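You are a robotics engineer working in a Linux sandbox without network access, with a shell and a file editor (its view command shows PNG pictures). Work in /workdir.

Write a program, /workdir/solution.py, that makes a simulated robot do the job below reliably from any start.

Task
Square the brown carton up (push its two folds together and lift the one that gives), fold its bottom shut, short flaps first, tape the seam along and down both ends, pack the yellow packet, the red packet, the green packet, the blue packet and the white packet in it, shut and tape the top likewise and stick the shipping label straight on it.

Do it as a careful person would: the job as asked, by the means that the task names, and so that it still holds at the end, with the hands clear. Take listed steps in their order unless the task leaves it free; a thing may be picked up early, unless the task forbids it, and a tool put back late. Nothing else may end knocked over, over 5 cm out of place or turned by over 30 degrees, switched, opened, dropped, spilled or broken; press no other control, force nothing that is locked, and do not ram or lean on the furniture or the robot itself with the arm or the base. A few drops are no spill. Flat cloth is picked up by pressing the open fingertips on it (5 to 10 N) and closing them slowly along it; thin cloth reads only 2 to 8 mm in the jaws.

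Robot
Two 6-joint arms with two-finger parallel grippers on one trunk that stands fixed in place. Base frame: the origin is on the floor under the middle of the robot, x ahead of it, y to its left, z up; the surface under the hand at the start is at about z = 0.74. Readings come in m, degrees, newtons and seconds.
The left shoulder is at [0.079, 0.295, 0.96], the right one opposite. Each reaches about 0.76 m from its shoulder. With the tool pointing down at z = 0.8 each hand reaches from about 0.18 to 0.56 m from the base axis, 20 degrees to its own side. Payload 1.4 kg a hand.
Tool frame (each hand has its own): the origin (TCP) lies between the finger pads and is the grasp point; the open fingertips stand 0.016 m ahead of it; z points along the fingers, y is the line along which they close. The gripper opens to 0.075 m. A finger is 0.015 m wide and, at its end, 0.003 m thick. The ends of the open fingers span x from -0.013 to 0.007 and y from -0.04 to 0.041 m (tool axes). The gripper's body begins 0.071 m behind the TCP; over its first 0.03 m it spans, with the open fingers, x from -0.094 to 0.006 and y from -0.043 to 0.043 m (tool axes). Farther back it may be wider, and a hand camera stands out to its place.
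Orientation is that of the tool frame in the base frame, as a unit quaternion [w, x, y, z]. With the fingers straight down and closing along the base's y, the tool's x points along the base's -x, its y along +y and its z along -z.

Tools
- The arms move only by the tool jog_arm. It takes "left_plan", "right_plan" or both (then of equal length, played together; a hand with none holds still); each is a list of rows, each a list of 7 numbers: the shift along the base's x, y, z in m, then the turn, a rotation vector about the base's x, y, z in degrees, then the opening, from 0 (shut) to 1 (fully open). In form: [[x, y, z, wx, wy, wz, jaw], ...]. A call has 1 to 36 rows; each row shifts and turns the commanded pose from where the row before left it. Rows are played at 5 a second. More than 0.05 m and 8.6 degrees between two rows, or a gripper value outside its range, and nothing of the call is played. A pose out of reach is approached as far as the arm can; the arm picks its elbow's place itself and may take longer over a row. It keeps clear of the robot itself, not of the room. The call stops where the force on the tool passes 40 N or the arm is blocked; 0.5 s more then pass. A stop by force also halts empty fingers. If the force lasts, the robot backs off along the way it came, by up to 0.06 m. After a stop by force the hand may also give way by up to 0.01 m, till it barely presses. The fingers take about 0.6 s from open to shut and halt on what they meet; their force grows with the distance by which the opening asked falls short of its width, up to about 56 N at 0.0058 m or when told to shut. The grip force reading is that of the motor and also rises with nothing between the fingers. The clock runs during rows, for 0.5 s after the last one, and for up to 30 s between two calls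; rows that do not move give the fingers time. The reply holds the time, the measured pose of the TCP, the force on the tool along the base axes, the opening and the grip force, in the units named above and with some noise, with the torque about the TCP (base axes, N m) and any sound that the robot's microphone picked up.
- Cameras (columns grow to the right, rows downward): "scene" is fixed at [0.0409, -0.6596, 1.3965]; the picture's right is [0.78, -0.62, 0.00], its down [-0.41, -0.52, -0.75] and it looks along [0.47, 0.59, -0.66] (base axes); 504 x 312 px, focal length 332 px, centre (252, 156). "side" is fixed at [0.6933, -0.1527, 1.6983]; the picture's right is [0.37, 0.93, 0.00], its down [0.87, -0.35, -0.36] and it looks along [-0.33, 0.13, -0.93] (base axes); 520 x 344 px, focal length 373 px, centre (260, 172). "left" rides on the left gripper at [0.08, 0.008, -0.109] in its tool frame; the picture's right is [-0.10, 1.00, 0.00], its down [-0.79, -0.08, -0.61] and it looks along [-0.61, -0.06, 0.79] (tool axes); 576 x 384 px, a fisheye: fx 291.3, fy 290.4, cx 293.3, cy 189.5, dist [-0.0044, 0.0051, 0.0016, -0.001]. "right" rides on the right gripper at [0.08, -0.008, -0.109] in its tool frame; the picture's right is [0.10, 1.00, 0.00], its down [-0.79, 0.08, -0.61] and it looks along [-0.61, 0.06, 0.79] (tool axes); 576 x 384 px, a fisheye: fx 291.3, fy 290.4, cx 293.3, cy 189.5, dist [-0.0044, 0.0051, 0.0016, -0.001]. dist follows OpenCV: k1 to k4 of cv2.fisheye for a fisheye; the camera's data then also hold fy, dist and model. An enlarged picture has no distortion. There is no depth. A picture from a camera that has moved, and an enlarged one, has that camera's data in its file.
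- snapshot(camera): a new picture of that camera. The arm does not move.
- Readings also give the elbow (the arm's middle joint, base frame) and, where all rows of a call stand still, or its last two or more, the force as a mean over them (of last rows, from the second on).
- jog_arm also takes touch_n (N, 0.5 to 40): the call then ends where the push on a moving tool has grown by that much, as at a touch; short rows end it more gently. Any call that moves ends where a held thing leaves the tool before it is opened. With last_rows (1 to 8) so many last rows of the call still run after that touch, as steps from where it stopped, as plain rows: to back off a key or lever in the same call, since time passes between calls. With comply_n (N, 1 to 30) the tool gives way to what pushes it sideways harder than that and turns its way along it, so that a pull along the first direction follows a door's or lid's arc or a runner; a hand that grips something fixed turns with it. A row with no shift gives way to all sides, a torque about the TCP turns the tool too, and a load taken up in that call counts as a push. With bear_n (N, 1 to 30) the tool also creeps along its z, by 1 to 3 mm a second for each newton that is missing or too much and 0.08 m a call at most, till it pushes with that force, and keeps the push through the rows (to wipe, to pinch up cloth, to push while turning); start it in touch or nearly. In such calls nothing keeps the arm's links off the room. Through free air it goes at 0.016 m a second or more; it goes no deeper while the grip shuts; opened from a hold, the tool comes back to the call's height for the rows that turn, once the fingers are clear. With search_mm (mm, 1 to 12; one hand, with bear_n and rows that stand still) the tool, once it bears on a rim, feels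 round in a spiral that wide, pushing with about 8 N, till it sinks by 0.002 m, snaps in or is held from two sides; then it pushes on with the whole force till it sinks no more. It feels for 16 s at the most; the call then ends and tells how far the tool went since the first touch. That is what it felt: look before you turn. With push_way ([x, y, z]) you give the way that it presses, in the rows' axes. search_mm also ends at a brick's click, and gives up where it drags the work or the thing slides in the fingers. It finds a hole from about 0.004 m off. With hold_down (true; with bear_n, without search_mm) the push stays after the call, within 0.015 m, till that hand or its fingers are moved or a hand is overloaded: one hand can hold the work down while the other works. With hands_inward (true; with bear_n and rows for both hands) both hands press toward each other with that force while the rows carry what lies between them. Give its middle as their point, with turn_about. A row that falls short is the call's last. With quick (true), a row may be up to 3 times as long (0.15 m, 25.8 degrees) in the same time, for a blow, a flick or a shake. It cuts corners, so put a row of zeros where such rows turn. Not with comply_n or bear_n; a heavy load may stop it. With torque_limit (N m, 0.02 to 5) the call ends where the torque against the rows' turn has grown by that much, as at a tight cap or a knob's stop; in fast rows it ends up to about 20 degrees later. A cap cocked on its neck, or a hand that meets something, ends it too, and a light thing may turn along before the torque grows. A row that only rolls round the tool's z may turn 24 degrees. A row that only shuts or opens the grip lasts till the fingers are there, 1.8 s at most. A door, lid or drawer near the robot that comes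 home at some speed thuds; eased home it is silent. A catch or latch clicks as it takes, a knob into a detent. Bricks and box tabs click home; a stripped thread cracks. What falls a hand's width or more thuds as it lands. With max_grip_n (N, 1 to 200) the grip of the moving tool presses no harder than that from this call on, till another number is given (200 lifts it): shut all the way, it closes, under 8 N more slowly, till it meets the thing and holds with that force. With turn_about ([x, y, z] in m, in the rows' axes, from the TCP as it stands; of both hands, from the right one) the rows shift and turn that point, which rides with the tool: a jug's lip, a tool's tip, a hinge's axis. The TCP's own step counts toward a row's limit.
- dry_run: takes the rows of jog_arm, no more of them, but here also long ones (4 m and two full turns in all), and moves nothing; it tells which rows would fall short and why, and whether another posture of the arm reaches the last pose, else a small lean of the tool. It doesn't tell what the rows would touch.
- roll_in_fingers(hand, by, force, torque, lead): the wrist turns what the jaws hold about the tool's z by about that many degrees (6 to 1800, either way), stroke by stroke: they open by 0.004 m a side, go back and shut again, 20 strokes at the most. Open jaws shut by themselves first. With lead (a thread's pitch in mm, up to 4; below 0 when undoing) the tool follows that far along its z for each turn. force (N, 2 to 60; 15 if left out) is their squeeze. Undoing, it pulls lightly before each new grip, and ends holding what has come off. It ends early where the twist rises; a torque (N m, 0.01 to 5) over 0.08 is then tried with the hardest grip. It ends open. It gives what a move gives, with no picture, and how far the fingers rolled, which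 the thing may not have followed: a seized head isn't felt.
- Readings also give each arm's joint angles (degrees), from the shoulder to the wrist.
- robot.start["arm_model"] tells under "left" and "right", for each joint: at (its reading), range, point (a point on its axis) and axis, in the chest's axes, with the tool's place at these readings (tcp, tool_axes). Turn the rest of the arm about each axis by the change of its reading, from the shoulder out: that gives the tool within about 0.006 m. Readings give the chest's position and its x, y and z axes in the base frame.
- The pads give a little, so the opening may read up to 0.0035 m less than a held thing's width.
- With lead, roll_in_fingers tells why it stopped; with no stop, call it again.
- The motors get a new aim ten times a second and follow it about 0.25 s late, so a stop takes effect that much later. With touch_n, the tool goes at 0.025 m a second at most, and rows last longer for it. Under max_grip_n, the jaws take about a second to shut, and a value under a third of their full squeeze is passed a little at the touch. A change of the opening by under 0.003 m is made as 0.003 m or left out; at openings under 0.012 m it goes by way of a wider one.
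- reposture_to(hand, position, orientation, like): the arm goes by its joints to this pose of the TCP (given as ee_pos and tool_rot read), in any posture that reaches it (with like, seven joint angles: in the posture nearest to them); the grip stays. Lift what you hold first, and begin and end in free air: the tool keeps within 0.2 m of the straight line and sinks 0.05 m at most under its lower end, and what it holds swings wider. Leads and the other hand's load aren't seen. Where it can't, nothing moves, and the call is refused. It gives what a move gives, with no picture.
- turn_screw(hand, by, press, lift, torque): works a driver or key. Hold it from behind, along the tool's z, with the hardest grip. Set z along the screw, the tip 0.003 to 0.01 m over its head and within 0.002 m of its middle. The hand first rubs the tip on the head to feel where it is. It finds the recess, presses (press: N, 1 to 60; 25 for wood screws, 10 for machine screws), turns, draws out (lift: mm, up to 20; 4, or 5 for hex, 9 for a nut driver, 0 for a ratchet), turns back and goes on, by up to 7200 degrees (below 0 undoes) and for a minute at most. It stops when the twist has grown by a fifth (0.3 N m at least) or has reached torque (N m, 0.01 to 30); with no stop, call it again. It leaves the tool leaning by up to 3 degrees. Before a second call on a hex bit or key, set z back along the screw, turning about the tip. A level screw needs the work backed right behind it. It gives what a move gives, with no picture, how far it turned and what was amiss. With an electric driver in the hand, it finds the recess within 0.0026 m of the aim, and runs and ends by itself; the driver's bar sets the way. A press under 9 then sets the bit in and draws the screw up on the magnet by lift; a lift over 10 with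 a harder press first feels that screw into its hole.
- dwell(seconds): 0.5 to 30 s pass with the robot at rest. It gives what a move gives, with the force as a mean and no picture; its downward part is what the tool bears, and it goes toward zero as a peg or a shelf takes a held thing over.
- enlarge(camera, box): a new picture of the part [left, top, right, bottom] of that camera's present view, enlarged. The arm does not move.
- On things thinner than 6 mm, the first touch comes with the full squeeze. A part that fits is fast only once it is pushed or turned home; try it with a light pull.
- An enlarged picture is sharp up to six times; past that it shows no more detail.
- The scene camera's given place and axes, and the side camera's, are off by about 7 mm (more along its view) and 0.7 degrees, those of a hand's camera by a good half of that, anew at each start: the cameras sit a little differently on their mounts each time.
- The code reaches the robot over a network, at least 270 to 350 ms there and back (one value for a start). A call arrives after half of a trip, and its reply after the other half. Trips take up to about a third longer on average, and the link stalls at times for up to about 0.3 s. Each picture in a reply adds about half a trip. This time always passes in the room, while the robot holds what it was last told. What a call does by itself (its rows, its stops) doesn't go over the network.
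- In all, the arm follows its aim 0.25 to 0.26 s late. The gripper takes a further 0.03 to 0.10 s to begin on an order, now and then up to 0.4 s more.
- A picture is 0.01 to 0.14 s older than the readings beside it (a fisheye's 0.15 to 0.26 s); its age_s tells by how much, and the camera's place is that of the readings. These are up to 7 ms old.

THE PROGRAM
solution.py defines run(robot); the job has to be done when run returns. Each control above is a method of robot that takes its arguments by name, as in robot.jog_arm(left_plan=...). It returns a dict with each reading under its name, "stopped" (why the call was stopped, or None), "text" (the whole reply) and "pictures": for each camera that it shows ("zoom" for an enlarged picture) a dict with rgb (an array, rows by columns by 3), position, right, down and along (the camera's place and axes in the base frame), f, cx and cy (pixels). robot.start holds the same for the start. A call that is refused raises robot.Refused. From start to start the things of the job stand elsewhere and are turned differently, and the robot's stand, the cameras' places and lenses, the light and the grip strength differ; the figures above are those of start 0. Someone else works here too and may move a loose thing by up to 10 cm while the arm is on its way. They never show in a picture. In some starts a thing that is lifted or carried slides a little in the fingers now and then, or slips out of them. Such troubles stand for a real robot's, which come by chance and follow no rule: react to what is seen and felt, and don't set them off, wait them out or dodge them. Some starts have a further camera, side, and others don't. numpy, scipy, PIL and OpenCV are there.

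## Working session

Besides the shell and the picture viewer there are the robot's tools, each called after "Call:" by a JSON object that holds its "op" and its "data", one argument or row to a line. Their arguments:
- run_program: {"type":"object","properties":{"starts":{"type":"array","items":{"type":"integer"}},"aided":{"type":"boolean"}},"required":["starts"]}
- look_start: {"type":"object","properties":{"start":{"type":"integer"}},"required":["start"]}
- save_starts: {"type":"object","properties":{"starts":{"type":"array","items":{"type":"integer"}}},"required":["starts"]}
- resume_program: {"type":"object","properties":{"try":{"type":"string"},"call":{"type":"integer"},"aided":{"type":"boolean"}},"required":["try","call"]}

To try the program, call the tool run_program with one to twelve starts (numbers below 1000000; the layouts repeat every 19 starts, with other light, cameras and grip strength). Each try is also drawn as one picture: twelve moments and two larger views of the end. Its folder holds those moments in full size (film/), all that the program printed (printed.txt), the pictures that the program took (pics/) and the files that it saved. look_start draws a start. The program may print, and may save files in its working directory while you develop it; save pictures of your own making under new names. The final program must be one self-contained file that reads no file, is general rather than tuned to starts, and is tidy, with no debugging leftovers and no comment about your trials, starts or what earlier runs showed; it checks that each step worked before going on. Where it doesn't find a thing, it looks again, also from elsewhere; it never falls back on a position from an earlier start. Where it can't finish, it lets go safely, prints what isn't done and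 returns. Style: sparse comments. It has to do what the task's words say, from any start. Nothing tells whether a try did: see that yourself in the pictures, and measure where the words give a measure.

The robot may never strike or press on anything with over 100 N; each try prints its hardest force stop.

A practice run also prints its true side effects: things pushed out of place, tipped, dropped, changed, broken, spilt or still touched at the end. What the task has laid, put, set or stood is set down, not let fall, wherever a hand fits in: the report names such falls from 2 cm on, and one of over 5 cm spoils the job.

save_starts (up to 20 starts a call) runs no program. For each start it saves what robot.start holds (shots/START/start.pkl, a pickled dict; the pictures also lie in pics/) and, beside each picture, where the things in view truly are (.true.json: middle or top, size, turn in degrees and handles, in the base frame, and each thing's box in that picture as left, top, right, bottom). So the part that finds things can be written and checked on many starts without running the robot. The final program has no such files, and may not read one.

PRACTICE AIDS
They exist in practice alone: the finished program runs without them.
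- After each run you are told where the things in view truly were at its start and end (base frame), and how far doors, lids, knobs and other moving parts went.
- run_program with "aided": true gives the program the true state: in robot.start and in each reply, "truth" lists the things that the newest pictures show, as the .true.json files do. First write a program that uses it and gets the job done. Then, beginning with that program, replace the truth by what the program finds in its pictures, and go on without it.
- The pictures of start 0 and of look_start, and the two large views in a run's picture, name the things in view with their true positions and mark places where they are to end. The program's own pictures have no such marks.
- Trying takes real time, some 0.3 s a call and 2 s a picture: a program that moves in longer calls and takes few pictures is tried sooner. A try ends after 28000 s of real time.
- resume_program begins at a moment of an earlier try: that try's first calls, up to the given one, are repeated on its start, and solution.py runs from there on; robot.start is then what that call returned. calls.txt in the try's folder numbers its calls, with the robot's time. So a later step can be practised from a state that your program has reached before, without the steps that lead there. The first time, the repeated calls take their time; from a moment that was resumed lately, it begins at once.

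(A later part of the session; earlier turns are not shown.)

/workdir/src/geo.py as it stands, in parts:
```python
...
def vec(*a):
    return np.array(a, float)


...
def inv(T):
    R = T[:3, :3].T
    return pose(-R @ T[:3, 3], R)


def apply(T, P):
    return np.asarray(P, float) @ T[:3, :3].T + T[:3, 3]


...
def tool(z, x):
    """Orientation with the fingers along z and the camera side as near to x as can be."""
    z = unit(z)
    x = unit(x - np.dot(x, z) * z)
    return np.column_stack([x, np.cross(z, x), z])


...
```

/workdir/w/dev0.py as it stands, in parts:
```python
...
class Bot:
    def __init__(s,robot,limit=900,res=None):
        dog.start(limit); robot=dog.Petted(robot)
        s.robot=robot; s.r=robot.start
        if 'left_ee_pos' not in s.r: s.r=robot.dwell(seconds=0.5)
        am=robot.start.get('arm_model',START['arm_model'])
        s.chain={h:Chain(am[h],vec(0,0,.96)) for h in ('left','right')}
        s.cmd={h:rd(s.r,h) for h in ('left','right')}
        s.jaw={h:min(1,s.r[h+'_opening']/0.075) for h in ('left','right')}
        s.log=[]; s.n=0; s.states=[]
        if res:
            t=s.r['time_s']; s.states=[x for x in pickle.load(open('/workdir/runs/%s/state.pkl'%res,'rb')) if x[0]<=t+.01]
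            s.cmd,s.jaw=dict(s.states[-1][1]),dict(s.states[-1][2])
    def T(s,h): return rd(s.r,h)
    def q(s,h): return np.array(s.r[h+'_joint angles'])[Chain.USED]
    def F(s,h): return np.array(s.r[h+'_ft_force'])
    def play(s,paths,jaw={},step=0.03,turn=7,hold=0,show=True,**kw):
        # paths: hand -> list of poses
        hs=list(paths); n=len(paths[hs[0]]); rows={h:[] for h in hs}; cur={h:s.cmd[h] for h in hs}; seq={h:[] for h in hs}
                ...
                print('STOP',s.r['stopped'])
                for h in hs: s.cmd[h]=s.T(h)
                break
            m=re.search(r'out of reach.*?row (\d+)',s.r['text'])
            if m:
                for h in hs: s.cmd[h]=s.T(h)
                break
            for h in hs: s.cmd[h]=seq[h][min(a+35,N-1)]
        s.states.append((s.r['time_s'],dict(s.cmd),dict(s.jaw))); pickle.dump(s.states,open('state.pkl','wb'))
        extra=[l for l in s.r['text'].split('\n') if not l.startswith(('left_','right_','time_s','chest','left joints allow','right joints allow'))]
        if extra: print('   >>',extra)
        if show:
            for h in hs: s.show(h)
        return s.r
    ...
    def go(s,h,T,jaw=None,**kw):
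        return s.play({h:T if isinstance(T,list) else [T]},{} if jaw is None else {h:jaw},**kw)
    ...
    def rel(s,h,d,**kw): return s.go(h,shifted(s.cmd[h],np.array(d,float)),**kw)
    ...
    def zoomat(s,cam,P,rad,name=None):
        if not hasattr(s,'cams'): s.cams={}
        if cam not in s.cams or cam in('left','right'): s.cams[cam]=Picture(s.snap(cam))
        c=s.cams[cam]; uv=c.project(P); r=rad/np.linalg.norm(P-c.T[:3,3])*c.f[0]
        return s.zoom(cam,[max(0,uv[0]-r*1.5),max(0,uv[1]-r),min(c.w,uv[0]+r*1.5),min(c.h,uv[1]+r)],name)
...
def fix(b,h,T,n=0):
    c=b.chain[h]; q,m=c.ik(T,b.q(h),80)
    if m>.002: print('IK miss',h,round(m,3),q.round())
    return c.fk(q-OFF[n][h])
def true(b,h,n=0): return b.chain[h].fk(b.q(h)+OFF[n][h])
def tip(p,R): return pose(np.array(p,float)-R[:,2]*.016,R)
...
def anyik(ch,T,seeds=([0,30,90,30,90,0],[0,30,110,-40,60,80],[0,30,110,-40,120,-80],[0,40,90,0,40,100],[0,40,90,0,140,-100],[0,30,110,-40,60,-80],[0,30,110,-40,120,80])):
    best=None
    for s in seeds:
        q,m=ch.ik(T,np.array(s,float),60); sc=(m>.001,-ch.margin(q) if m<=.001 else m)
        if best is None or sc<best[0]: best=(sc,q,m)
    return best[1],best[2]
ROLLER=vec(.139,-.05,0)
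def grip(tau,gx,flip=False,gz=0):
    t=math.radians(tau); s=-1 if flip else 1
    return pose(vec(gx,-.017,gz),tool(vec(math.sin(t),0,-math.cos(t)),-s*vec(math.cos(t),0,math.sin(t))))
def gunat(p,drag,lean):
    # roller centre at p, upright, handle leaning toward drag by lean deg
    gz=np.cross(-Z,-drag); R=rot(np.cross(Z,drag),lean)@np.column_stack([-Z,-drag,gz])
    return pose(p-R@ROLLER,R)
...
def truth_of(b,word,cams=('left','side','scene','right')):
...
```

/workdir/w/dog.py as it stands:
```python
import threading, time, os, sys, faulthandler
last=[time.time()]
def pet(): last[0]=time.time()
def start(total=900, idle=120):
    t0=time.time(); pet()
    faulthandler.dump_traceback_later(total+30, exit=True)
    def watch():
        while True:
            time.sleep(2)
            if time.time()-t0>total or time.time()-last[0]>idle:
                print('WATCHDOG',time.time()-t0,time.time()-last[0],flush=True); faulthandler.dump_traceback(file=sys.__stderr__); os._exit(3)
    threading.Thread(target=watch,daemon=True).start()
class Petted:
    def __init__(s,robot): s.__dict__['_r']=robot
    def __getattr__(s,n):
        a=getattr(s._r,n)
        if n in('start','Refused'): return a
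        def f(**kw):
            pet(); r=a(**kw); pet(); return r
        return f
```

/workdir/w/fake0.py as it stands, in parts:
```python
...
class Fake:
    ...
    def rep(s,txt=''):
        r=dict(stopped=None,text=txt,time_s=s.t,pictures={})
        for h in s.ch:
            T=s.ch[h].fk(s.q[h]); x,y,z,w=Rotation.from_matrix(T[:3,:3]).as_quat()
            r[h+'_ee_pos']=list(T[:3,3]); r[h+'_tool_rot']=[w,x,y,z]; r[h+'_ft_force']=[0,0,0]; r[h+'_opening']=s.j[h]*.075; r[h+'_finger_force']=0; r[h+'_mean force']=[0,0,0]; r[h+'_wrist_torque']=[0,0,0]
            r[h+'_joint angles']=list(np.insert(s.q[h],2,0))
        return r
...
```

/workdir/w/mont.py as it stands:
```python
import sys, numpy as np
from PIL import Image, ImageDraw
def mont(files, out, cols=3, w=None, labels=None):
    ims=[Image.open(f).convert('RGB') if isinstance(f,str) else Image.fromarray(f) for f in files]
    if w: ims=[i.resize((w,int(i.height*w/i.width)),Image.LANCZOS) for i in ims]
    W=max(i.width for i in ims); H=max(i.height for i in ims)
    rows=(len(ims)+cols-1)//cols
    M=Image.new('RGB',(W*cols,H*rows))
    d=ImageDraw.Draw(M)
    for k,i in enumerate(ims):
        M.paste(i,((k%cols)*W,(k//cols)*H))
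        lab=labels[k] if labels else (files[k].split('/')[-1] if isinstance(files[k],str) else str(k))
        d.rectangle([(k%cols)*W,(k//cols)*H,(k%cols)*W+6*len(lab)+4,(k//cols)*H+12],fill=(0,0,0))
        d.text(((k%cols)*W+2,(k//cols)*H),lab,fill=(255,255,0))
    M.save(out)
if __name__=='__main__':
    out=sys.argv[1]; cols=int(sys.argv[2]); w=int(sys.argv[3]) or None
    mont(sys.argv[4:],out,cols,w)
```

Call:
{"op": "resume_program", "data": {
  "try": "013_start0",
  "call": 21,
  "aided": true
}}

```text
start 0: the program ran to its end; ended at 62 s after 20 calls; force stops 0; side effects: ct carton left is still touched; ct gun is still touched; picture: runs/014_start0/film.png
truly, at the start (base frame, m): brown carton middle [0.377, -0.099, 0.742], turned -89.0 degrees; yellow packet middle [0.328, 0.108, 0.757], turned 93.0 degrees; brown carton inside top [0.332, -0.1, 0.828], turned -89.0 degrees; red packet middle [0.227, 0.166, 0.757], turned 83.0 degrees; green packet middle [0.424, 0.13, 0.757], turned -78.0 degrees; blue packet middle [0.408, 0.246, 0.757], turned 23.0 degrees; white packet middle [0.558, 0.033, 0.757], turned -92.0 degrees; shipping label middle [0.582, 0.194, 0.815], turned -97.0 degrees; brown carton left bottom flap middle [0.286, -0.066, 0.749], turned to 0.0 degrees (shut 90.0, open 0.0); brown carton front bottom flap middle [0.283, -0.101, 0.742], turned to 0.0 degrees (shut 90.0, open 0.0); brown carton left wall middle [0.376, -0.064, 0.749], turned to 2.0 degrees (shut 90.0, open 0.0); brown carton back bottom flap middle [0.286, -0.271, 0.752], turned to 0.0 degrees (shut 90.0, open 0.0); brown carton left top flap middle [0.466, -0.062, 0.749], turned to 0.0 degrees (shut 90.0, open 0.0); label feeder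 middle [0.608, 0.191, 0.777], turned -97.0 degrees; brown carton front top flap middle [0.471, -0.097, 0.742], turned to 0.0 degrees (shut 90.0, open 0.0); brown carton back wall middle [0.38, -0.269, 0.752], turned to 178.0 degrees (shut 90.0, open 0.0)
truly, at the end (base frame, m): brown carton middle [0.377, -0.1, 0.742], turned -89.0 degrees; yellow packet middle [0.328, 0.108, 0.757], turned 93.0 degrees; brown carton inside top [0.332, -0.101, 0.828], turned -89.0 degrees; red packet middle [0.227, 0.166, 0.757], turned 83.0 degrees; green packet middle [0.424, 0.13, 0.757], turned -78.0 degrees; blue packet middle [0.408, 0.246, 0.757], turned 23.0 degrees; white packet middle [0.558, 0.033, 0.757], turned -92.0 degrees; shipping label middle [0.582, 0.194, 0.815], turned -97.0 degrees; brown carton left wall middle [0.376, -0.065, 0.748], turned to 2.1 degrees (shut 90.0, open 0.0); red tape gun middle [0.289, -0.203, 0.969], turned -4.0 degrees; brown carton left top flap middle [0.466, -0.063, 0.748], turned to 0.0 degrees (shut 90.0, open 0.0); brown carton front top flap middle [0.471, -0.098, 0.742], turned to 0.0 degrees (shut 90.0, open 0.0); brown carton left bottom flap middle [0.286, -0.066, 0.748], turned to 0.0 degrees (shut 90.0, open 0.0); brown carton front bottom flap middle [0.283, -0.102, 0.742], turned to 0.0 degrees (shut 90.0, open 0.0); brown carton back bottom flap middle [0.286, -0.271, 0.752], turned to 0.0 degrees (shut 90.0, open 0.0); brown carton back wall middle [0.38, -0.27, 0.752], turned to 178.0 degrees (shut 90.0, open 0.0)
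truly, parts that move: brown carton left bottom flap turns from 90 (shut) to 0 (open) degrees: 0 at the start, 0 to 0 on the way, 0 at the end; brown carton front bottom flap turns from 90 (shut) to 0 (open) degrees: 0 at the start, 0 to 0 on the way, 0 at the end; brown carton left wall turns from 90 (shut) to 0 (open) degrees: 2 at the start, 2 to 2.1 on the way, 2.1 at the end; brown carton back bottom flap turns from 90 (shut) to 0 (open) degrees: 0 at the start, 0 to 0 on the way, 0 at the end; brown carton left top flap turns from 90 (shut) to 0 (open) degrees: 0 at the start, 0 to 0 on the way, 0 at the end; brown carton front top flap turns from 90 (shut) to 0 (open) degrees: 0 at the start, 0 to 0 on the way, 0 at the end; brown carton back wall turns from 90 (shut) to 0 (open) degrees: 178 at the start, 178 to 178 on the way, 178 at the end; brown carton back top flap turns from 90 (shut) to 0 (open) degrees: 0 at the start, 0 to 0.4 on the way, 0.4 at the end
```

```bash
cd /workdir; d=$(./last); cat $d/log.txt; python3 w/mont.py w/a.png 3 520 $d/a?.png
```

```text
t36 r p[ 0.395 -0.197  0.964] e[ -1.  -3. -12.] er4.7 F[-0.9 -1.5 -0.1] o0.0218 g56 q[-11  13 122  31  30  66]
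    roller [ 0.47  -0.216  0.788] gx [ 0.53 -0.07 -0.84] tq [-0.13, 0.36, -0.03]
t38 r p[ 0.395 -0.197  0.95 ] e[ -1.  -3. -11.] er4.6 F[-0.2 -0.8 -0.9] o0.0218 g56 q[-11  15 123  28  30  66]
    roller [ 0.47  -0.216  0.775] gx [ 0.53 -0.06 -0.84] tq [-0.12, 0.31, -0.02]
t40 r p[ 0.396 -0.195  0.941] e[-0. -2. -5.] er2.4 F[ 0.3 -1.4  0.6] o0.0218 g56 q[-11  17 124  23  28  66]
    roller [ 0.475 -0.209  0.767] gx [ 0.55 -0.03 -0.83] tq [-0.12, 0.24, -0.09]
t43 r p[ 0.397 -0.194  0.935] e[ 1. -0.  5.] er1.2 F[-1.2 -0.7  4.3] o0.0218 g56 q[-11  19 126  19  26  65]
    roller [ 0.483 -0.199  0.765] gx [ 0.59  0.01 -0.81] tq [-0.1, -0.03, -0.07]
t46 r p[ 0.369 -0.194  0.934] e[3. 0. 3.] er2.4 F[ 4.9 -2.2 -2.7] o0.0218 g56 q[-12  14 132  18  25  62]
    roller [ 0.46  -0.199  0.765] gx [ 0.6   0.01 -0.8 ] tq [0.08, -0.26, -0.02]
t49 r p[ 0.34  -0.195  0.933] e[ 4. -1.  3.] er2.5 F[ 1.7 -0.7 -0.6] o0.0218 g56 q[-13  10 138  20  25  59]
    roller [ 0.432 -0.2    0.766] gx [ 0.61  0.   -0.79] tq [0.04, -0.28, 0.0]
t52 r p[ 0.299 -0.196  0.933] e[ 3. -1.  3.] er2.8 F[ 4.4 -1.9 -1.3] o0.0218 g56 q[-16   3 145  25  24  52]
    roller [ 0.392 -0.2    0.766] gx [ 0.61  0.   -0.79] tq [-0.01, -0.29, -0.02]
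     {'name': 'red tape gun', 'centre': [0.347, -0.202, 0.908], 'size': [0.307, 0.125, 0.058], 'yaw': 0.0, 'tilt': 89, 'foot_top_z': [0.748, 1.067], 'handles': [[0.276, -0.202, 0.97]]}
t56 r p[ 0.262 -0.196  0.97 ] e[-3. -1. -5.] er2.9 F[ 0.1  0.7 -7.9] o0.0218 g56 q[-18 -10 145  47  28  48]
    roller [ 0.34  -0.207  0.796] gx [ 0.54 -0.03 -0.84] tq [0.14, 0.15, 0.02]
t60 r p[ 0.243 -0.196  0.998] e[-2. -1. -6.] er2.9 F[ 0.6  0.8 -8. ] o0.0218 g57 q[-20 -17 142  60  28  44]
    roller [ 0.322 -0.207  0.825] gx [ 0.54 -0.03 -0.84] tq [0.16, 0.19, -0.05]
     {'name': 'red tape gun', 'centre': [0.289, -0.203, 0.969], 'size': [0.307, 0.125, 0.058], 'yaw': -4.0, 'tilt': 87, 'foot_top_z': [0.805, 1.133], 'handles': [[0.223, -0.2, 1.038]]}
```

View /workdir/w/a.png

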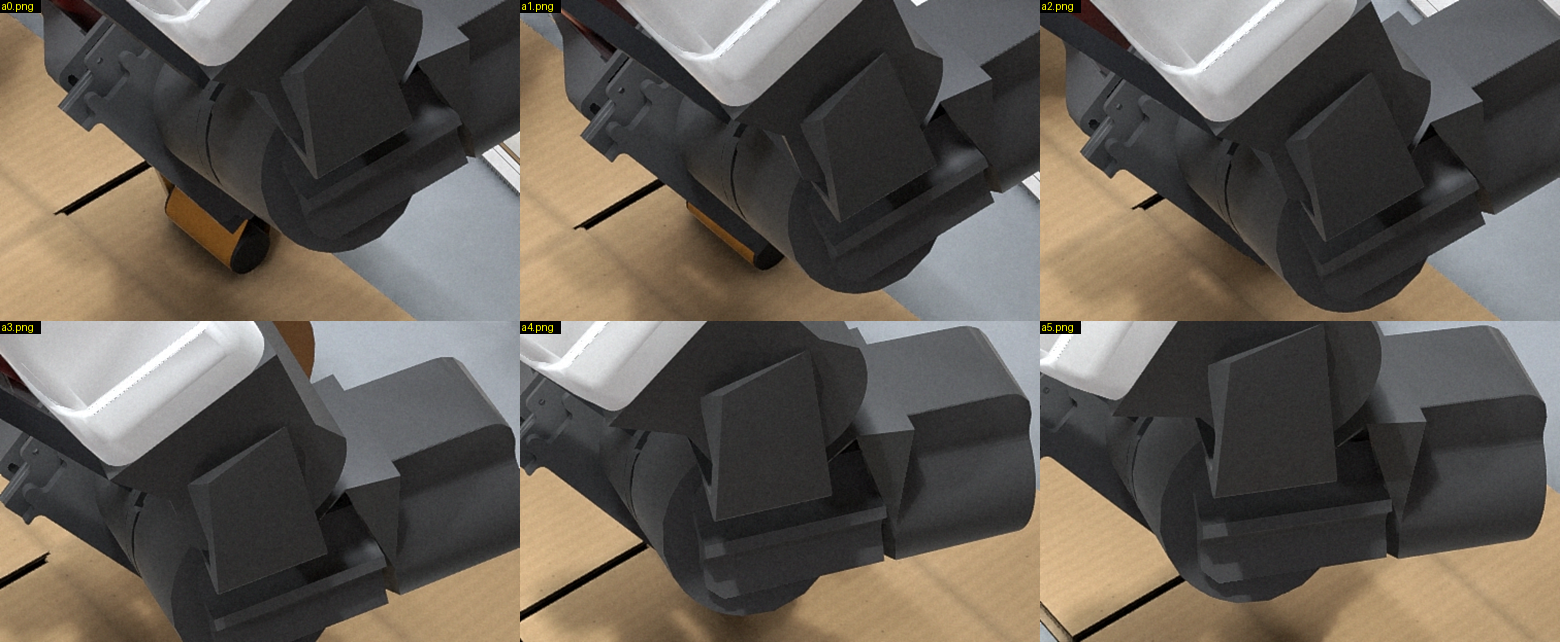

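```bash
cd /workdir; d=$(./last); ls $d/pics | grep png | tr '\n' ' '; cat $d/calls.txt | tail -21; python3 - <<E
from PIL import Image
import glob
f=sorted(glob.glob('$d/pics/*side.png'))
ims=[Image.open(x).crop((60,60,330,280)).resize((810,660),Image.LANCZOS) for x in f[-2:]]
M=Image.new('RGB',(1620,660)); [M.paste(i,(810*k,0)) for k,i in enumerate(ims)]; M.save('w/a.png')
E
```

```text
027_left.png 032_scene.png 033_zoom.png 035_zoom.png 038_zoom.png 042_zoom.png 043_left.png 044_side.png 046_zoom.png 049_zoom.png 050_left.png 051_side.png 21 33.5 s snapshot
22 36.3 s jog_arm
23 38.2 s jog_arm
24 40.1 s jog_arm
25 40.5 s snapshot
26 41.0 s enlarge
27 43.0 s jog_arm
28 43.4 s enlarge
29 46.0 s jog_arm
30 46.4 s enlarge
31 49.0 s jog_arm
32 51.7 s jog_arm
33 52.0 s enlarge
34 52.5 s snapshot
35 53.2 s snapshot
36 56.5 s jog_arm
37 56.9 s enlarge
38 59.7 s jog_arm
39 60.1 s enlarge
40 60.6 s snapshot
41 61.1 s snapshot
```

View /workdir/w/a.png

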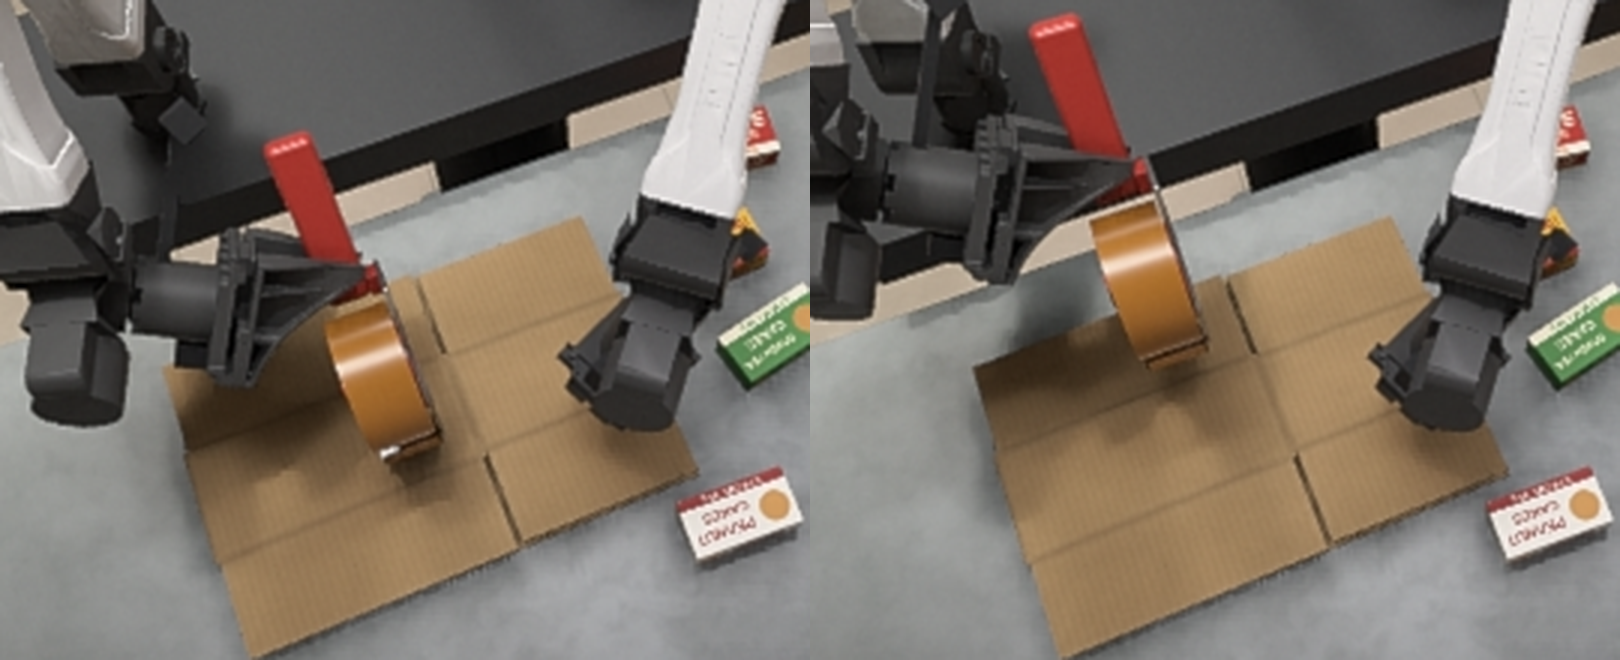

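```bash
cd /workdir; cat > solution.py <<'E'
import sys; sys.path.insert(0,'/workdir/w')
from dev0 import *
def run(robot):
    sys.stdout=open('log.txt','w',buffering=1)
    b=Bot(robot,400,'014_start0')
    g=grip(30,-.052,gz=-.004); F=lambda T:fix(b,'right',T)
    P=vec(.48,-.2,.764)
    def at(d,lean=35,name=None,**kw):
        b.go('right',F(gunat(P+d,-X,lean)@g),step=.006,turn=3,hold=2,**kw)
        Tg=true(b,'right')@inv(g); print('    roller',apply(Tg,ROLLER).round(3),'gx',Tg[:3,0].round(2),'tq',b.r['right_wrist_torque'])
        if name: b.zoomat('side',apply(Tg,ROLLER)+vec(.02,0,.02),.09,name)
    at(vec(0,0,-.02)); at(vec(0,0,-.035),name='a0')
    at(vec(-.04,0,-.035)); at(vec(-.08,0,-.035),name='a1')
    at(vec(-.1,0,.04),name='a2')
    at(vec(0,0,.04),0); at(vec(0,0,-.025),0); at(vec(-.06,0,-.025),0,name='a3'); at(vec(-.08,0,.04),0)
    at(vec(0,0,.04),-30); at(vec(0,0,-.02),-30,name='a4'); at(vec(-.06,0,-.02),-30); at(vec(-.08,0,.04),0,name='a5'); truth_of(b,'gun|tape',('left','side'))
E
cd w; sed -i "s/s.states=\[x for x in pickle.load(open('\/workdir\/runs\/%s\/state.pkl'%res,'rb')) if x\[0\]<=t+.01\]/s.states=[x for x in pickle.load(open('\/workdir\/runs\/%s\/state.pkl'%res,'rb')) if x[0]<=t+.01 or t==0]/" dev0.py; cat >> fake0.py <<'E'
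E
python3 - <<'E'
s=open('dev0.py').read()
s=s.replace("            s.cmd,s.jaw=dict(s.states[-1][1]),dict(s.states[-1][2])\n","""            s.cmd,s.jaw=dict(s.states[-1][1]),dict(s.states[-1][2])
            if t==0:
                f=robot._r
                for h in s.cmd: f.c[h]=s.cmd[h]; f.q[h]=s.states[-1][3][h] if len(s.states[-1])>3 else anyik(s.chain[h],s.cmd[h])[0]
                s.r=f.rep()
""")
s=s.replace("dict(s.cmd),dict(s.jaw)))","dict(s.cmd),dict(s.jaw),{h:s.q(h) for h in s.cmd}))")
s=s.replace("if extra: print","if extra and extra!=['']: print")
open('dev0.py','w').write(s)
E
python3 fake0.py 0; grep -i "miss\|reach" /tmp/fk/log.txt;  grep " r p" /tmp/fk/log.txt | cut -c1-30,70-
```

```text
IK miss right 0.11 [-6. 84.  2. 88. 32. 88.]
IK miss right 0.111 [-6. 78. 27. 81. 32. 88.]
IK miss right 0.123 [-7. 75. 34. 88. 33. 83.]
t7 r p[ 0.396 -0.194  0.916] e q[-11  22 126  16  26  65]
t9 r p[ 0.396 -0.194  0.901] e q[-11  24 127  13  26  65]
t12 r p[ 0.356 -0.194  0.901] 0 q[-12  19 136  13  26  61]
t14 r p[ 0.316 -0.194  0.9  ] 0 q[-14  13 144  15  26  56]
t18 r p[ 0.295 -0.195  0.975] 0 q[-16  -4 140  39  25  53]
t27 r p[ 0.51  -0.192  0.993] 0 q[-7 50 58 85 32 72]
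t31 r p[ 0.51  -0.192  0.928] 0 q[-7 53 67 73 32 72]
t34 r p[ 0.45  -0.193  0.928] 0 q[-8 40 90 64 32 70]
t38 r p[ 0.429 -0.193  0.992] 0 q[-9 31 90 75 33 69]
t45 r p[ 0.607 -0.189  0.939] 0 q[-6 72 26 75 33 86]
t48 r p[ 0.586 -0.187  0.882] 0 q[-6 78 27 81 33 85]
t51 r p[ 0.557 -0.192  0.884] [-6 75 34 88 34 81]
t57 r p[ 0.429 -0.193  0.992] 0 q[-9 31 90 75 33 69]
```

```bash
cd /workdir; sed -i "s/at(vec(0,0,.04),-30); at(vec(0,0,-.02),-30,name='a4'); at(vec(-.06,0,-.02),-30); at(vec(-.08,0,.04),0,name='a5')/at(vec(-.1,0,.02),-20); at(vec(-.1,0,-.02),-20,name='a4'); at(vec(-.15,0,-.02),-20); at(vec(-.17,0,.04),0,name='a5')/" solution.py; cd w; python3 fake0.py 0; grep -i "miss\|reach" /tmp/fk/log.txt
```

```text
IK miss right 0.025 [-8. 53. 65. 88. 34. 76.]
```

Call:
{"op": "resume_program", "data": {
  "try": "014_start0",
  "call": 27,
  "aided": true
}}

```text
start 0: the program ran to its end; ended at 95 s after 23 calls; force stops 0; side effects: ct carton left is still touched; ct gun is still touched; picture: runs/015_start0/film.png
truly, at the start (base frame, m): brown carton middle [0.377, -0.099, 0.742], turned -89.0 degrees; yellow packet middle [0.328, 0.108, 0.757], turned 93.0 degrees; brown carton inside top [0.332, -0.1, 0.828], turned -89.0 degrees; red packet middle [0.227, 0.166, 0.757], turned 83.0 degrees; green packet middle [0.424, 0.13, 0.757], turned -78.0 degrees; blue packet middle [0.408, 0.246, 0.757], turned 23.0 degrees; white packet middle [0.558, 0.033, 0.757], turned -92.0 degrees; shipping label middle [0.582, 0.194, 0.815], turned -97.0 degrees; brown carton left bottom flap middle [0.286, -0.066, 0.749], turned to 0.0 degrees (shut 90.0, open 0.0); brown carton front bottom flap middle [0.283, -0.101, 0.742], turned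 to 0.0 degrees (shut 90.0, open 0.0); brown carton left wall middle [0.376, -0.064, 0.749], turned to 2.0 degrees (shut 90.0, open 0.0); brown carton back bottom flap middle [0.286, -0.271, 0.752], turned to 0.0 degrees (shut 90.0, open 0.0); brown carton left top flap middle [0.466, -0.062, 0.749], turned to 0.0 degrees (shut 90.0, open 0.0); label feeder middle [0.608, 0.191, 0.777], turned -97.0 degrees; brown carton front top flap middle [0.471, -0.097, 0.742], turned to 0.0 degrees (shut 90.0, open 0.0); brown carton back wall middle [0.38, -0.269, 0.752], turned to 178.0 degrees (shut 90.0, open 0.0)
truly, at the end (base frame, m): brown carton middle [0.377, -0.1, 0.742], turned -89.0 degrees; yellow packet middle [0.328, 0.108, 0.757], turned 93.0 degrees; brown carton inside top [0.332, -0.101, 0.828], turned -89.0 degrees; red packet middle [0.227, 0.166, 0.757], turned 83.0 degrees; green packet middle [0.424, 0.13, 0.757], turned -78.0 degrees; blue packet middle [0.408, 0.246, 0.757], turned 23.0 degrees; white packet middle [0.558, 0.033, 0.757], turned -92.0 degrees; shipping label middle [0.582, 0.194, 0.815], turned -97.0 degrees; brown carton left wall middle [0.376, -0.065, 0.748], turned to 2.1 degrees (shut 90.0, open 0.0); red tape gun middle [0.354, -0.204, 0.936], turned -106.0 degrees; brown carton left top flap middle [0.466, -0.063, 0.748], turned to 0.0 degrees (shut 90.0, open 0.0); brown carton front top flap middle [0.471, -0.098, 0.742], turned to 0.0 degrees (shut 90.0, open 0.0); brown carton left bottom flap middle [0.286, -0.067, 0.748], turned to 0.0 degrees (shut 90.0, open 0.0); brown carton front bottom flap middle [0.283, -0.102, 0.742], turned to 0.0 degrees (shut 90.0, open 0.0); brown carton back wall middle [0.38, -0.27, 0.752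], turned to 178.0 degrees (shut 90.0, open 0.0); brown carton back bottom flap middle [0.286, -0.272, 0.751], turned to 0.4 degrees (shut 90.0, open 0.0)
truly, parts that move: brown carton left bottom flap turns from 90 (shut) to 0 (open) degrees: 0 at the start, 0 to 0 on the way, 0 at the end; brown carton front bottom flap turns from 90 (shut) to 0 (open) degrees: 0 at the start, 0 to 0 on the way, 0 at the end; brown carton left wall turns from 90 (shut) to 0 (open) degrees: 2 at the start, 2 to 2.1 on the way, 2.1 at the end; brown carton back bottom flap turns from 90 (shut) to 0 (open) degrees: 0 at the start, 0 to 0.4 on the way, 0.4 at the end; brown carton left top flap turns from 90 (shut) to 0 (open) degrees: 0 at the start, 0 to 0 on the way, 0 at the end; brown carton front top flap turns from 90 (shut) to 0 (open) degrees: 0 at the start, 0 to 0 on the way, 0 at the end; brown carton back wall turns from 90 (shut) to 0 (open) degrees: 178 at the start, 178 to 178 on the way, 178 at the end; brown carton back top flap turns from 90 (shut) to 0 (open) degrees: 0 at the start, 0 to 0.5 on the way, 0.4 at the end
```

```bash
cd /workdir; d=$(./last); cat $d/log.txt; python3 w/mont.py w/a.png 3 440 $d/a?.png
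```

```text
t45 r p[ 0.398 -0.193  0.928] e[ 2.  1. 12.] er5.0 F[-1.7 -1.4  8.1] o0.0218 g56 q[-11  21 126  14  23  64]
    roller [ 0.495 -0.192  0.763] gx [ 0.63  0.04 -0.77] tq [-0.23, -0.36, -0.08]
t47 r p[ 0.399 -0.192  0.92 ] e[ 2.  2. 19.] er8.6 F[-1.8 -0.2  9.5] o0.0218 g56 q[-11  23 127   8  21  63]
    roller [ 0.504 -0.186  0.761] gx [ 0.68  0.07 -0.73] tq [-0.17, -0.7, -0.05]
t50 r p[ 0.364 -0.194  0.914] e[ 8.  0. 14.] er10.5 F[4.1 0.6 2.9] o0.0218 g56 q[-12  18 136   6  21  58]
    roller [ 0.477 -0.191  0.76 ] gx [ 0.71  0.05 -0.7 ] tq [-0.02, -1.07, 0.02]
t53 r p[ 0.323 -0.196  0.914] e[ 7. -1. 14.] er10.8 F[ 4.  -0.2  2.8] o0.0218 g56 q[-15  12 144  10  21  53]
    roller [ 0.437 -0.194  0.761] gx [ 0.71  0.04 -0.7 ] tq [-0.1, -1.06, -0.02]
t58 r p[ 0.293 -0.195  0.969] e[-3. -1. -6.] er2.8 F[ 0.9  1.1 -8.5] o0.0218 g56 q[-16  -5 140  40  28  54]
    roller [ 0.37  -0.206  0.795] gx [ 0.54 -0.03 -0.84] tq [0.11, 0.14, -0.04]
t67 r p[ 0.505 -0.193  0.989] e[-4. -0. -4.] er2.2 F[-10.9   1.7  -4.6] o0.0218 g56 q[-7 49 59 84 34 72]
    roller [ 0.476 -0.208  0.801] gx [-0.   -0.04 -1.  ] tq [0.12, 0.01, 0.01]
t71 r p[ 0.505 -0.188  0.95 ] e[-4.  5. 22.] er6.3 F[-1.   0.1 10.4] o0.0218 g56 q[-7 52 67 77 28 74]
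    roller [ 0.461 -0.18   0.764] gx [-0.08  0.07 -0.99] tq [-0.35, 0.57, 0.07]
t74 r p[ 0.448 -0.188  0.95 ] e[-1.  5. 23.] er8.2 F[ 6.1 -2.5  6.4] o0.0218 g56 q[-8 40 90 68 26 72]
    roller [ 0.405 -0.173  0.766] gx [-0.07  0.11 -0.99] tq [0.02, 0.5, -0.03]
t78 r p[ 0.427 -0.195  0.984] e[-2. -2. -8.] er2.2 F[ 0.9  1.6 -7.9] o0.0218 g56 q[-9 31 90 74 35 70]
    roller [ 0.394 -0.209  0.796] gx [-0.02 -0.04 -1.  ] tq [0.13, 0.1, -0.12]
IK miss right 0.025 [-8. 53. 65. 88. 34. 76.]
t82 r p[ 0.48  -0.195  0.942] e[-4. -0. -1.] er1.3 F[-9.9  2.  -1.4] o0.0218 g56 q[-8 52 66 87 36 74]
    roller [ 0.404 -0.208  0.767] gx [-0.25 -0.03 -0.97] tq [-0.04, 0.09, 0.07]
t85 r p[ 0.473 -0.19   0.924] e[ 1.  3. 13.] er5.8 F[0.6 1.4 6.6] o0.0218 g56 q[-8 55 70 89 32 77]
    roller [ 0.367 -0.188  0.765] gx [-0.42  0.04 -0.91] tq [-0.36, 0.37, 0.17]
t88 r p[ 0.417 -0.189  0.919] e[-5.  4.  9.] er7.4 F[ 8.1 -1.6  1. ] o0.0218 g56 q[-8 45 90 82 34 76]
    roller [ 0.305 -0.189  0.765] gx [-0.45  0.03 -0.89] tq [-0.09, 0.76, -0.05]
t94 r p[ 0.333 -0.195  0.985] e[-6. -1. -7.] er3.2 F[ 6.5 -2.5 -4.2] o0.0218 g56 q[-12  13 115  71  36  65]
    roller [ 0.299 -0.21   0.798] gx [-0.03 -0.05 -1.  ] tq [0.04, 0.24, -0.02]
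     {'name': 'red tape gun', 'centre': [0.354, -0.204, 0.936], 'size': [0.307, 0.125, 0.058], 'yaw': -106.0, 'tilt': 86, 'foot_top_z': [0.78, 1.093], 'handles': [[0.339, -0.198, 1.03]]}
```

View /workdir/w/a.png

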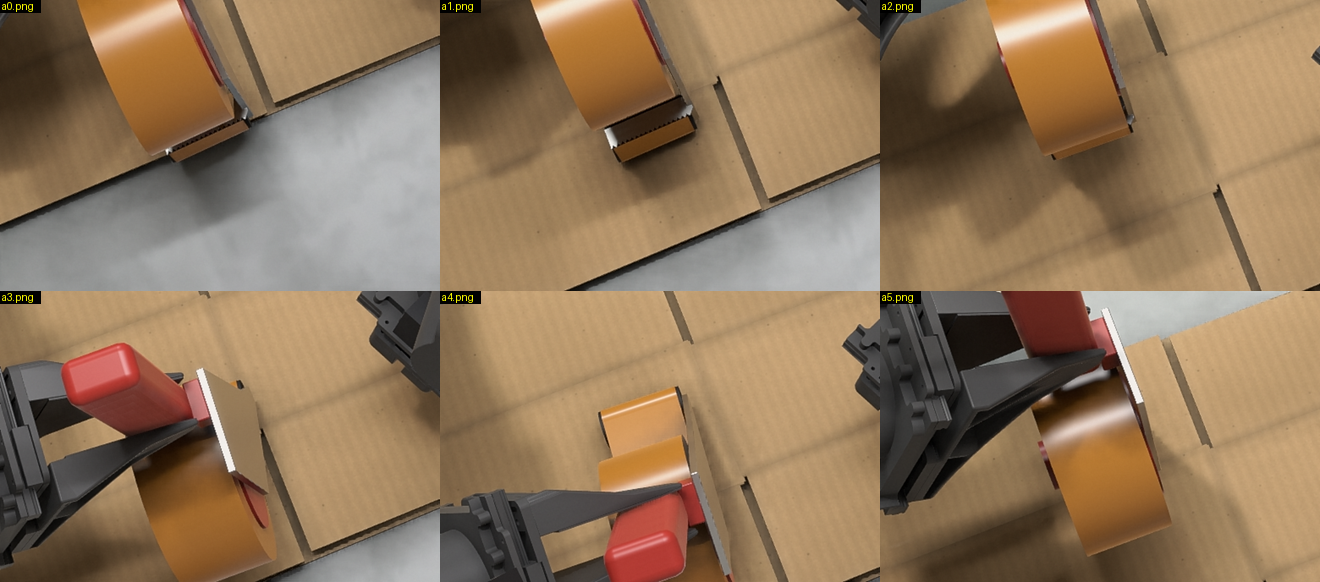

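```bash
cd /workdir; cat > solution.py <<'E'
import sys; sys.path.insert(0,'/workdir/w')
from dev0 import *
def run(robot):
    sys.stdout=open('log.txt','w',buffering=1)
    b=Bot(robot,400,'015_start0')
    g=grip(30,-.052,gz=-.004); F=lambda T:fix(b,'right',T)
    P=vec(.385,-.07,.761)
    def at(d,lean=35,name=None,**kw):
        b.go('right',F(gunat(P+d,-X,lean)@g),step=.006,turn=3,hold=2,**kw)
        Tg=true(b,'right')@inv(g); print('    roller',apply(Tg,ROLLER).round(3),'gx',Tg[:3,0].round(2),'tq',b.r['right_wrist_torque'])
        if name: b.zoomat('side',apply(Tg,ROLLER)+vec(.02,0,.02),.09,name)
    Rl=tool(vec(0,-.6,-.8),vec(-1,1,0))
    b.rel('left',(0,.03,.06))
    b.go('left',fix(b,'left',tip(vec(.49,.02,.79),Rl)),0)
    b.go('left',fix(b,'left',tip(vec(.49,0.0,.737),Rl)),0,step=.008)
    at(vec(0,0,.04),20); at(vec(0,0,-.02),20,name='a0')
    at(vec(-.03,0,-.02),20,name='a1'); at(vec(-.06,0,-.02),20,name='a2'); at(vec(-.1,0,-.02),20,name='a3')
    at(vec(-.11,0,.03),20,name='a4'); at(vec(-.11,-.1,.05),20,name='a5');truth_of(b,'gun|tape',('left','side'))
E
cd w; python3 fake0.py 0; grep -i "miss\|reach" /tmp/fk/log.txt
```

```text
IK miss right 0.009 [ 21. -10. 164. -19.  42. 118.]
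IK miss right 0.014 [ 22. -26. 159.   1.  43. 118.]
```

Call:
{"op": "resume_program", "data": {
  "try": "015_start0",
  "call": 50,
  "aided": true
}}

```text
start 0: the program ran to its end; ended at 130 s after 19 calls; force stops 0; side effects: ct carton left top is still touched; ct gun is still touched; picture: runs/016_start0/film.png
truly, at the start (base frame, m): brown carton middle [0.377, -0.099, 0.742], turned -89.0 degrees; yellow packet middle [0.328, 0.108, 0.757], turned 93.0 degrees; brown carton inside top [0.332, -0.1, 0.828], turned -89.0 degrees; red packet middle [0.227, 0.166, 0.757], turned 83.0 degrees; green packet middle [0.424, 0.13, 0.757], turned -78.0 degrees; blue packet middle [0.408, 0.246, 0.757], turned 23.0 degrees; white packet middle [0.558, 0.033, 0.757], turned -92.0 degrees; shipping label middle [0.582, 0.194, 0.815], turned -97.0 degrees; brown carton left bottom flap middle [0.286, -0.066, 0.749], turned to 0.0 degrees (shut 90.0, open 0.0); brown carton front bottom flap middle [0.283, -0.101, 0.742], turned to 0.0 degrees (shut 90.0, open 0.0); brown carton left wall middle [0.376, -0.064, 0.749], turned to 2.0 degrees (shut 90.0, open 0.0); brown carton back bottom flap middle [0.286, -0.271, 0.752], turned to 0.0 degrees (shut 90.0, open 0.0); brown carton left top flap middle [0.466, -0.062, 0.749], turned to 0.0 degrees (shut 90.0, open 0.0); label feeder middle [0.608, 0.191, 0.777], turned -97.0 degrees; brown carton front top flap middle [0.471, -0.097, 0.742], turned to 0.0 degrees (shut 90.0, open 0.0); brown carton back wall middle [0.38, -0.269, 0.752], turned to 178.0 degrees (shut 90.0, open 0.0)
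truly, at the end (base frame, m): brown carton middle [0.374, -0.105, 0.742], turned -91.0 degrees; yellow packet middle [0.328, 0.108, 0.757], turned 93.0 degrees; brown carton inside top [0.329, -0.104, 0.829], turned -91.0 degrees; red packet middle [0.227, 0.166, 0.757], turned 83.0 degrees; green packet middle [0.424, 0.13, 0.757], turned -78.0 degrees; blue packet middle [0.408, 0.246, 0.757], turned 23.0 degrees; white packet middle [0.558, 0.033, 0.757], turned -92.0 degrees; shipping label middle [0.582, 0.194, 0.815], turned -97.0 degrees; red tape gun middle [0.27, -0.179, 0.947], turned -14.0 degrees; brown carton left top flap middle [0.464, -0.071, 0.748], turned to 0.4 degrees (shut 90.0, open 0.0); brown carton front top flap middle [0.468, -0.106, 0.742], turned to -0.0 degrees (shut 90.0, open 0.0); brown carton left wall middle [0.374, -0.07, 0.749], turned to 2.0 degrees (shut 90.0, open 0.0); label feeder middle [0.608, 0.191, 0.777], turned -97.0 degrees; brown carton left bottom flap middle [0.284, -0.068, 0.748], turned to 0.3 degrees (shut 90.0, open 0.0); brown carton front bottom flap middle [0.28, -0.103, 0.742], turned to 0.0 degrees (shut 90.0, open 0.0); brown carton back bottom flap middle [0.277, -0.273, 0.751], turned to 0.4 degrees (shut 90.0, open 0.0)
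truly, parts that move: brown carton left bottom flap turns from 90 (shut) to 0 (open) degrees: 0 at the start, 0 to 0.3 on the way, 0.3 at the end; brown carton front bottom flap turns from 90 (shut) to 0 (open) degrees: 0 at the start, 0 to 0 on the way, 0 at the end; brown carton left wall turns from 90 (shut) to 0 (open) degrees: 2 at the start, 2 to 2.1 on the way, 2 at the end; brown carton back bottom flap turns from 90 (shut) to 0 (open) degrees: 0 at the start, 0 to 0.4 on the way, 0.4 at the end; brown carton left top flap turns from 90 (shut) to 0 (open) degrees: 0 at the start, 0 to 0.4 on the way, 0.4 at the end; brown carton front top flap turns from 90 (shut) to 0 (open) degrees: 0 at the start, 0 to 0 on the way, -0 at the end; brown carton back wall turns from 90 (shut) to 0 (open) degrees: 178 at the start, 178 to 178 on the way, 178 at the end; brown carton back top flap turns from 90 (shut) to 0 (open) degrees: 0.4 at the start, 0.4 to 0.5 on the way, 0.4 at the end
```

```bash
cd /workdir; d=$(./last); cat $d/log.txt; python3 w/mont.py w/a.png 3 440 $d/a?.png
```

```text
t96 l p[0.405 0.02  0.809] e[ 4. -2. -2.] er1.1 F[ 5.4 -3.8 -1.9] o0.0000 g38 q[ 36  43  85  40  75 -24]
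t98 l p[0.495 0.032 0.804] e[ 4.  6. -1.] er2.2 F[-9.5  3.5  0.3] o0.0000 g38 q[ 22  57  66  40  58 -12]
t101 l p[0.49  0.007 0.764] e[-1.  1. 12.] er1.5 F[-7.1  7.  12.5] o0.0000 g38 q[24 63 64 35 55 -9]
t107 r p[ 0.344 -0.066  0.981] e[-5. -2. -9.] er3.8 F[ 5.2 -1.8 -4.1] o0.0218 g56 q[ 15   0 135   9  40 110]
    roller [ 0.369 -0.079  0.79 ] gx [ 0.29 -0.04 -0.96] tq [0.07, 0.23, 0.1]
t110 r p[ 0.345 -0.059  0.949] e[-4.  4. 19.] er5.6 F[-0.5 -1.6 10.1] o0.0218 g56 q[ 15   9 142 -14  35 109]
    roller [ 0.392 -0.052  0.762] gx [ 0.4   0.07 -0.91] tq [-0.29, -0.1, -0.09]
t113 r p[ 0.32  -0.061  0.947] e[ 1.  3. 17.] er7.3 F[4.5 0.3 3.9] o0.0218 g56 q[ 16   4 148 -18  37 109]
    roller [ 0.376 -0.056  0.763] gx [ 0.44  0.06 -0.9 ] tq [-0.05, -0.44, 0.1]
t116 r p[ 0.292 -0.061  0.947] e[ 2.  3. 17.] er7.4 F[5.3 0.3 3. ] o0.0218 g56 q[ 18  -2 155 -21  39 112]
    roller [ 0.349 -0.057  0.763] gx [ 0.45  0.05 -0.89] tq [0.07, -0.52, 0.13]
IK miss right 0.009 [ 21. -10. 164. -19.  42. 118.]
t119 r p[ 0.249 -0.062  0.946] e[ 1.  3. 16.] er6.9 F[ 0.9 -2.   5.1] o0.0218 g56 q[ 22 -12 164 -23  42 113]
    roller [ 0.312 -0.059  0.763] gx [ 0.48  0.05 -0.88] tq [-0.09, -0.45, 0.08]
IK miss right 0.014 [ 22. -26. 159.   1.  43. 118.]
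t123 r p[ 0.232 -0.067  0.97 ] e[-5. -2. -9.] er3.5 F[ 1.2  0.2 -9. ] o0.0218 g56 q[ 24 -27 159   4  46 116]
    roller [ 0.269 -0.081  0.781] gx [ 0.35 -0.04 -0.94] tq [0.17, 0.06, 0.05]
t128 r p[ 0.235 -0.169  0.987] e[ -3.  -4. -11.] er4.1 F[-4.1  4.4 -6.3] o0.0218 g56 q[-11 -20 145  55  33  66]
    roller [ 0.266 -0.186  0.799] gx [ 0.31 -0.06 -0.95] tq [-0.13, 0.25, -0.03]
     {'name': 'red tape gun', 'centre': [0.27, -0.179, 0.947], 'size': [0.307, 0.125, 0.058], 'yaw': -14.0, 'tilt': 85, 'foot_top_z': [0.78, 1.114], 'handles': [[0.224, -0.171, 1.03]]}
```

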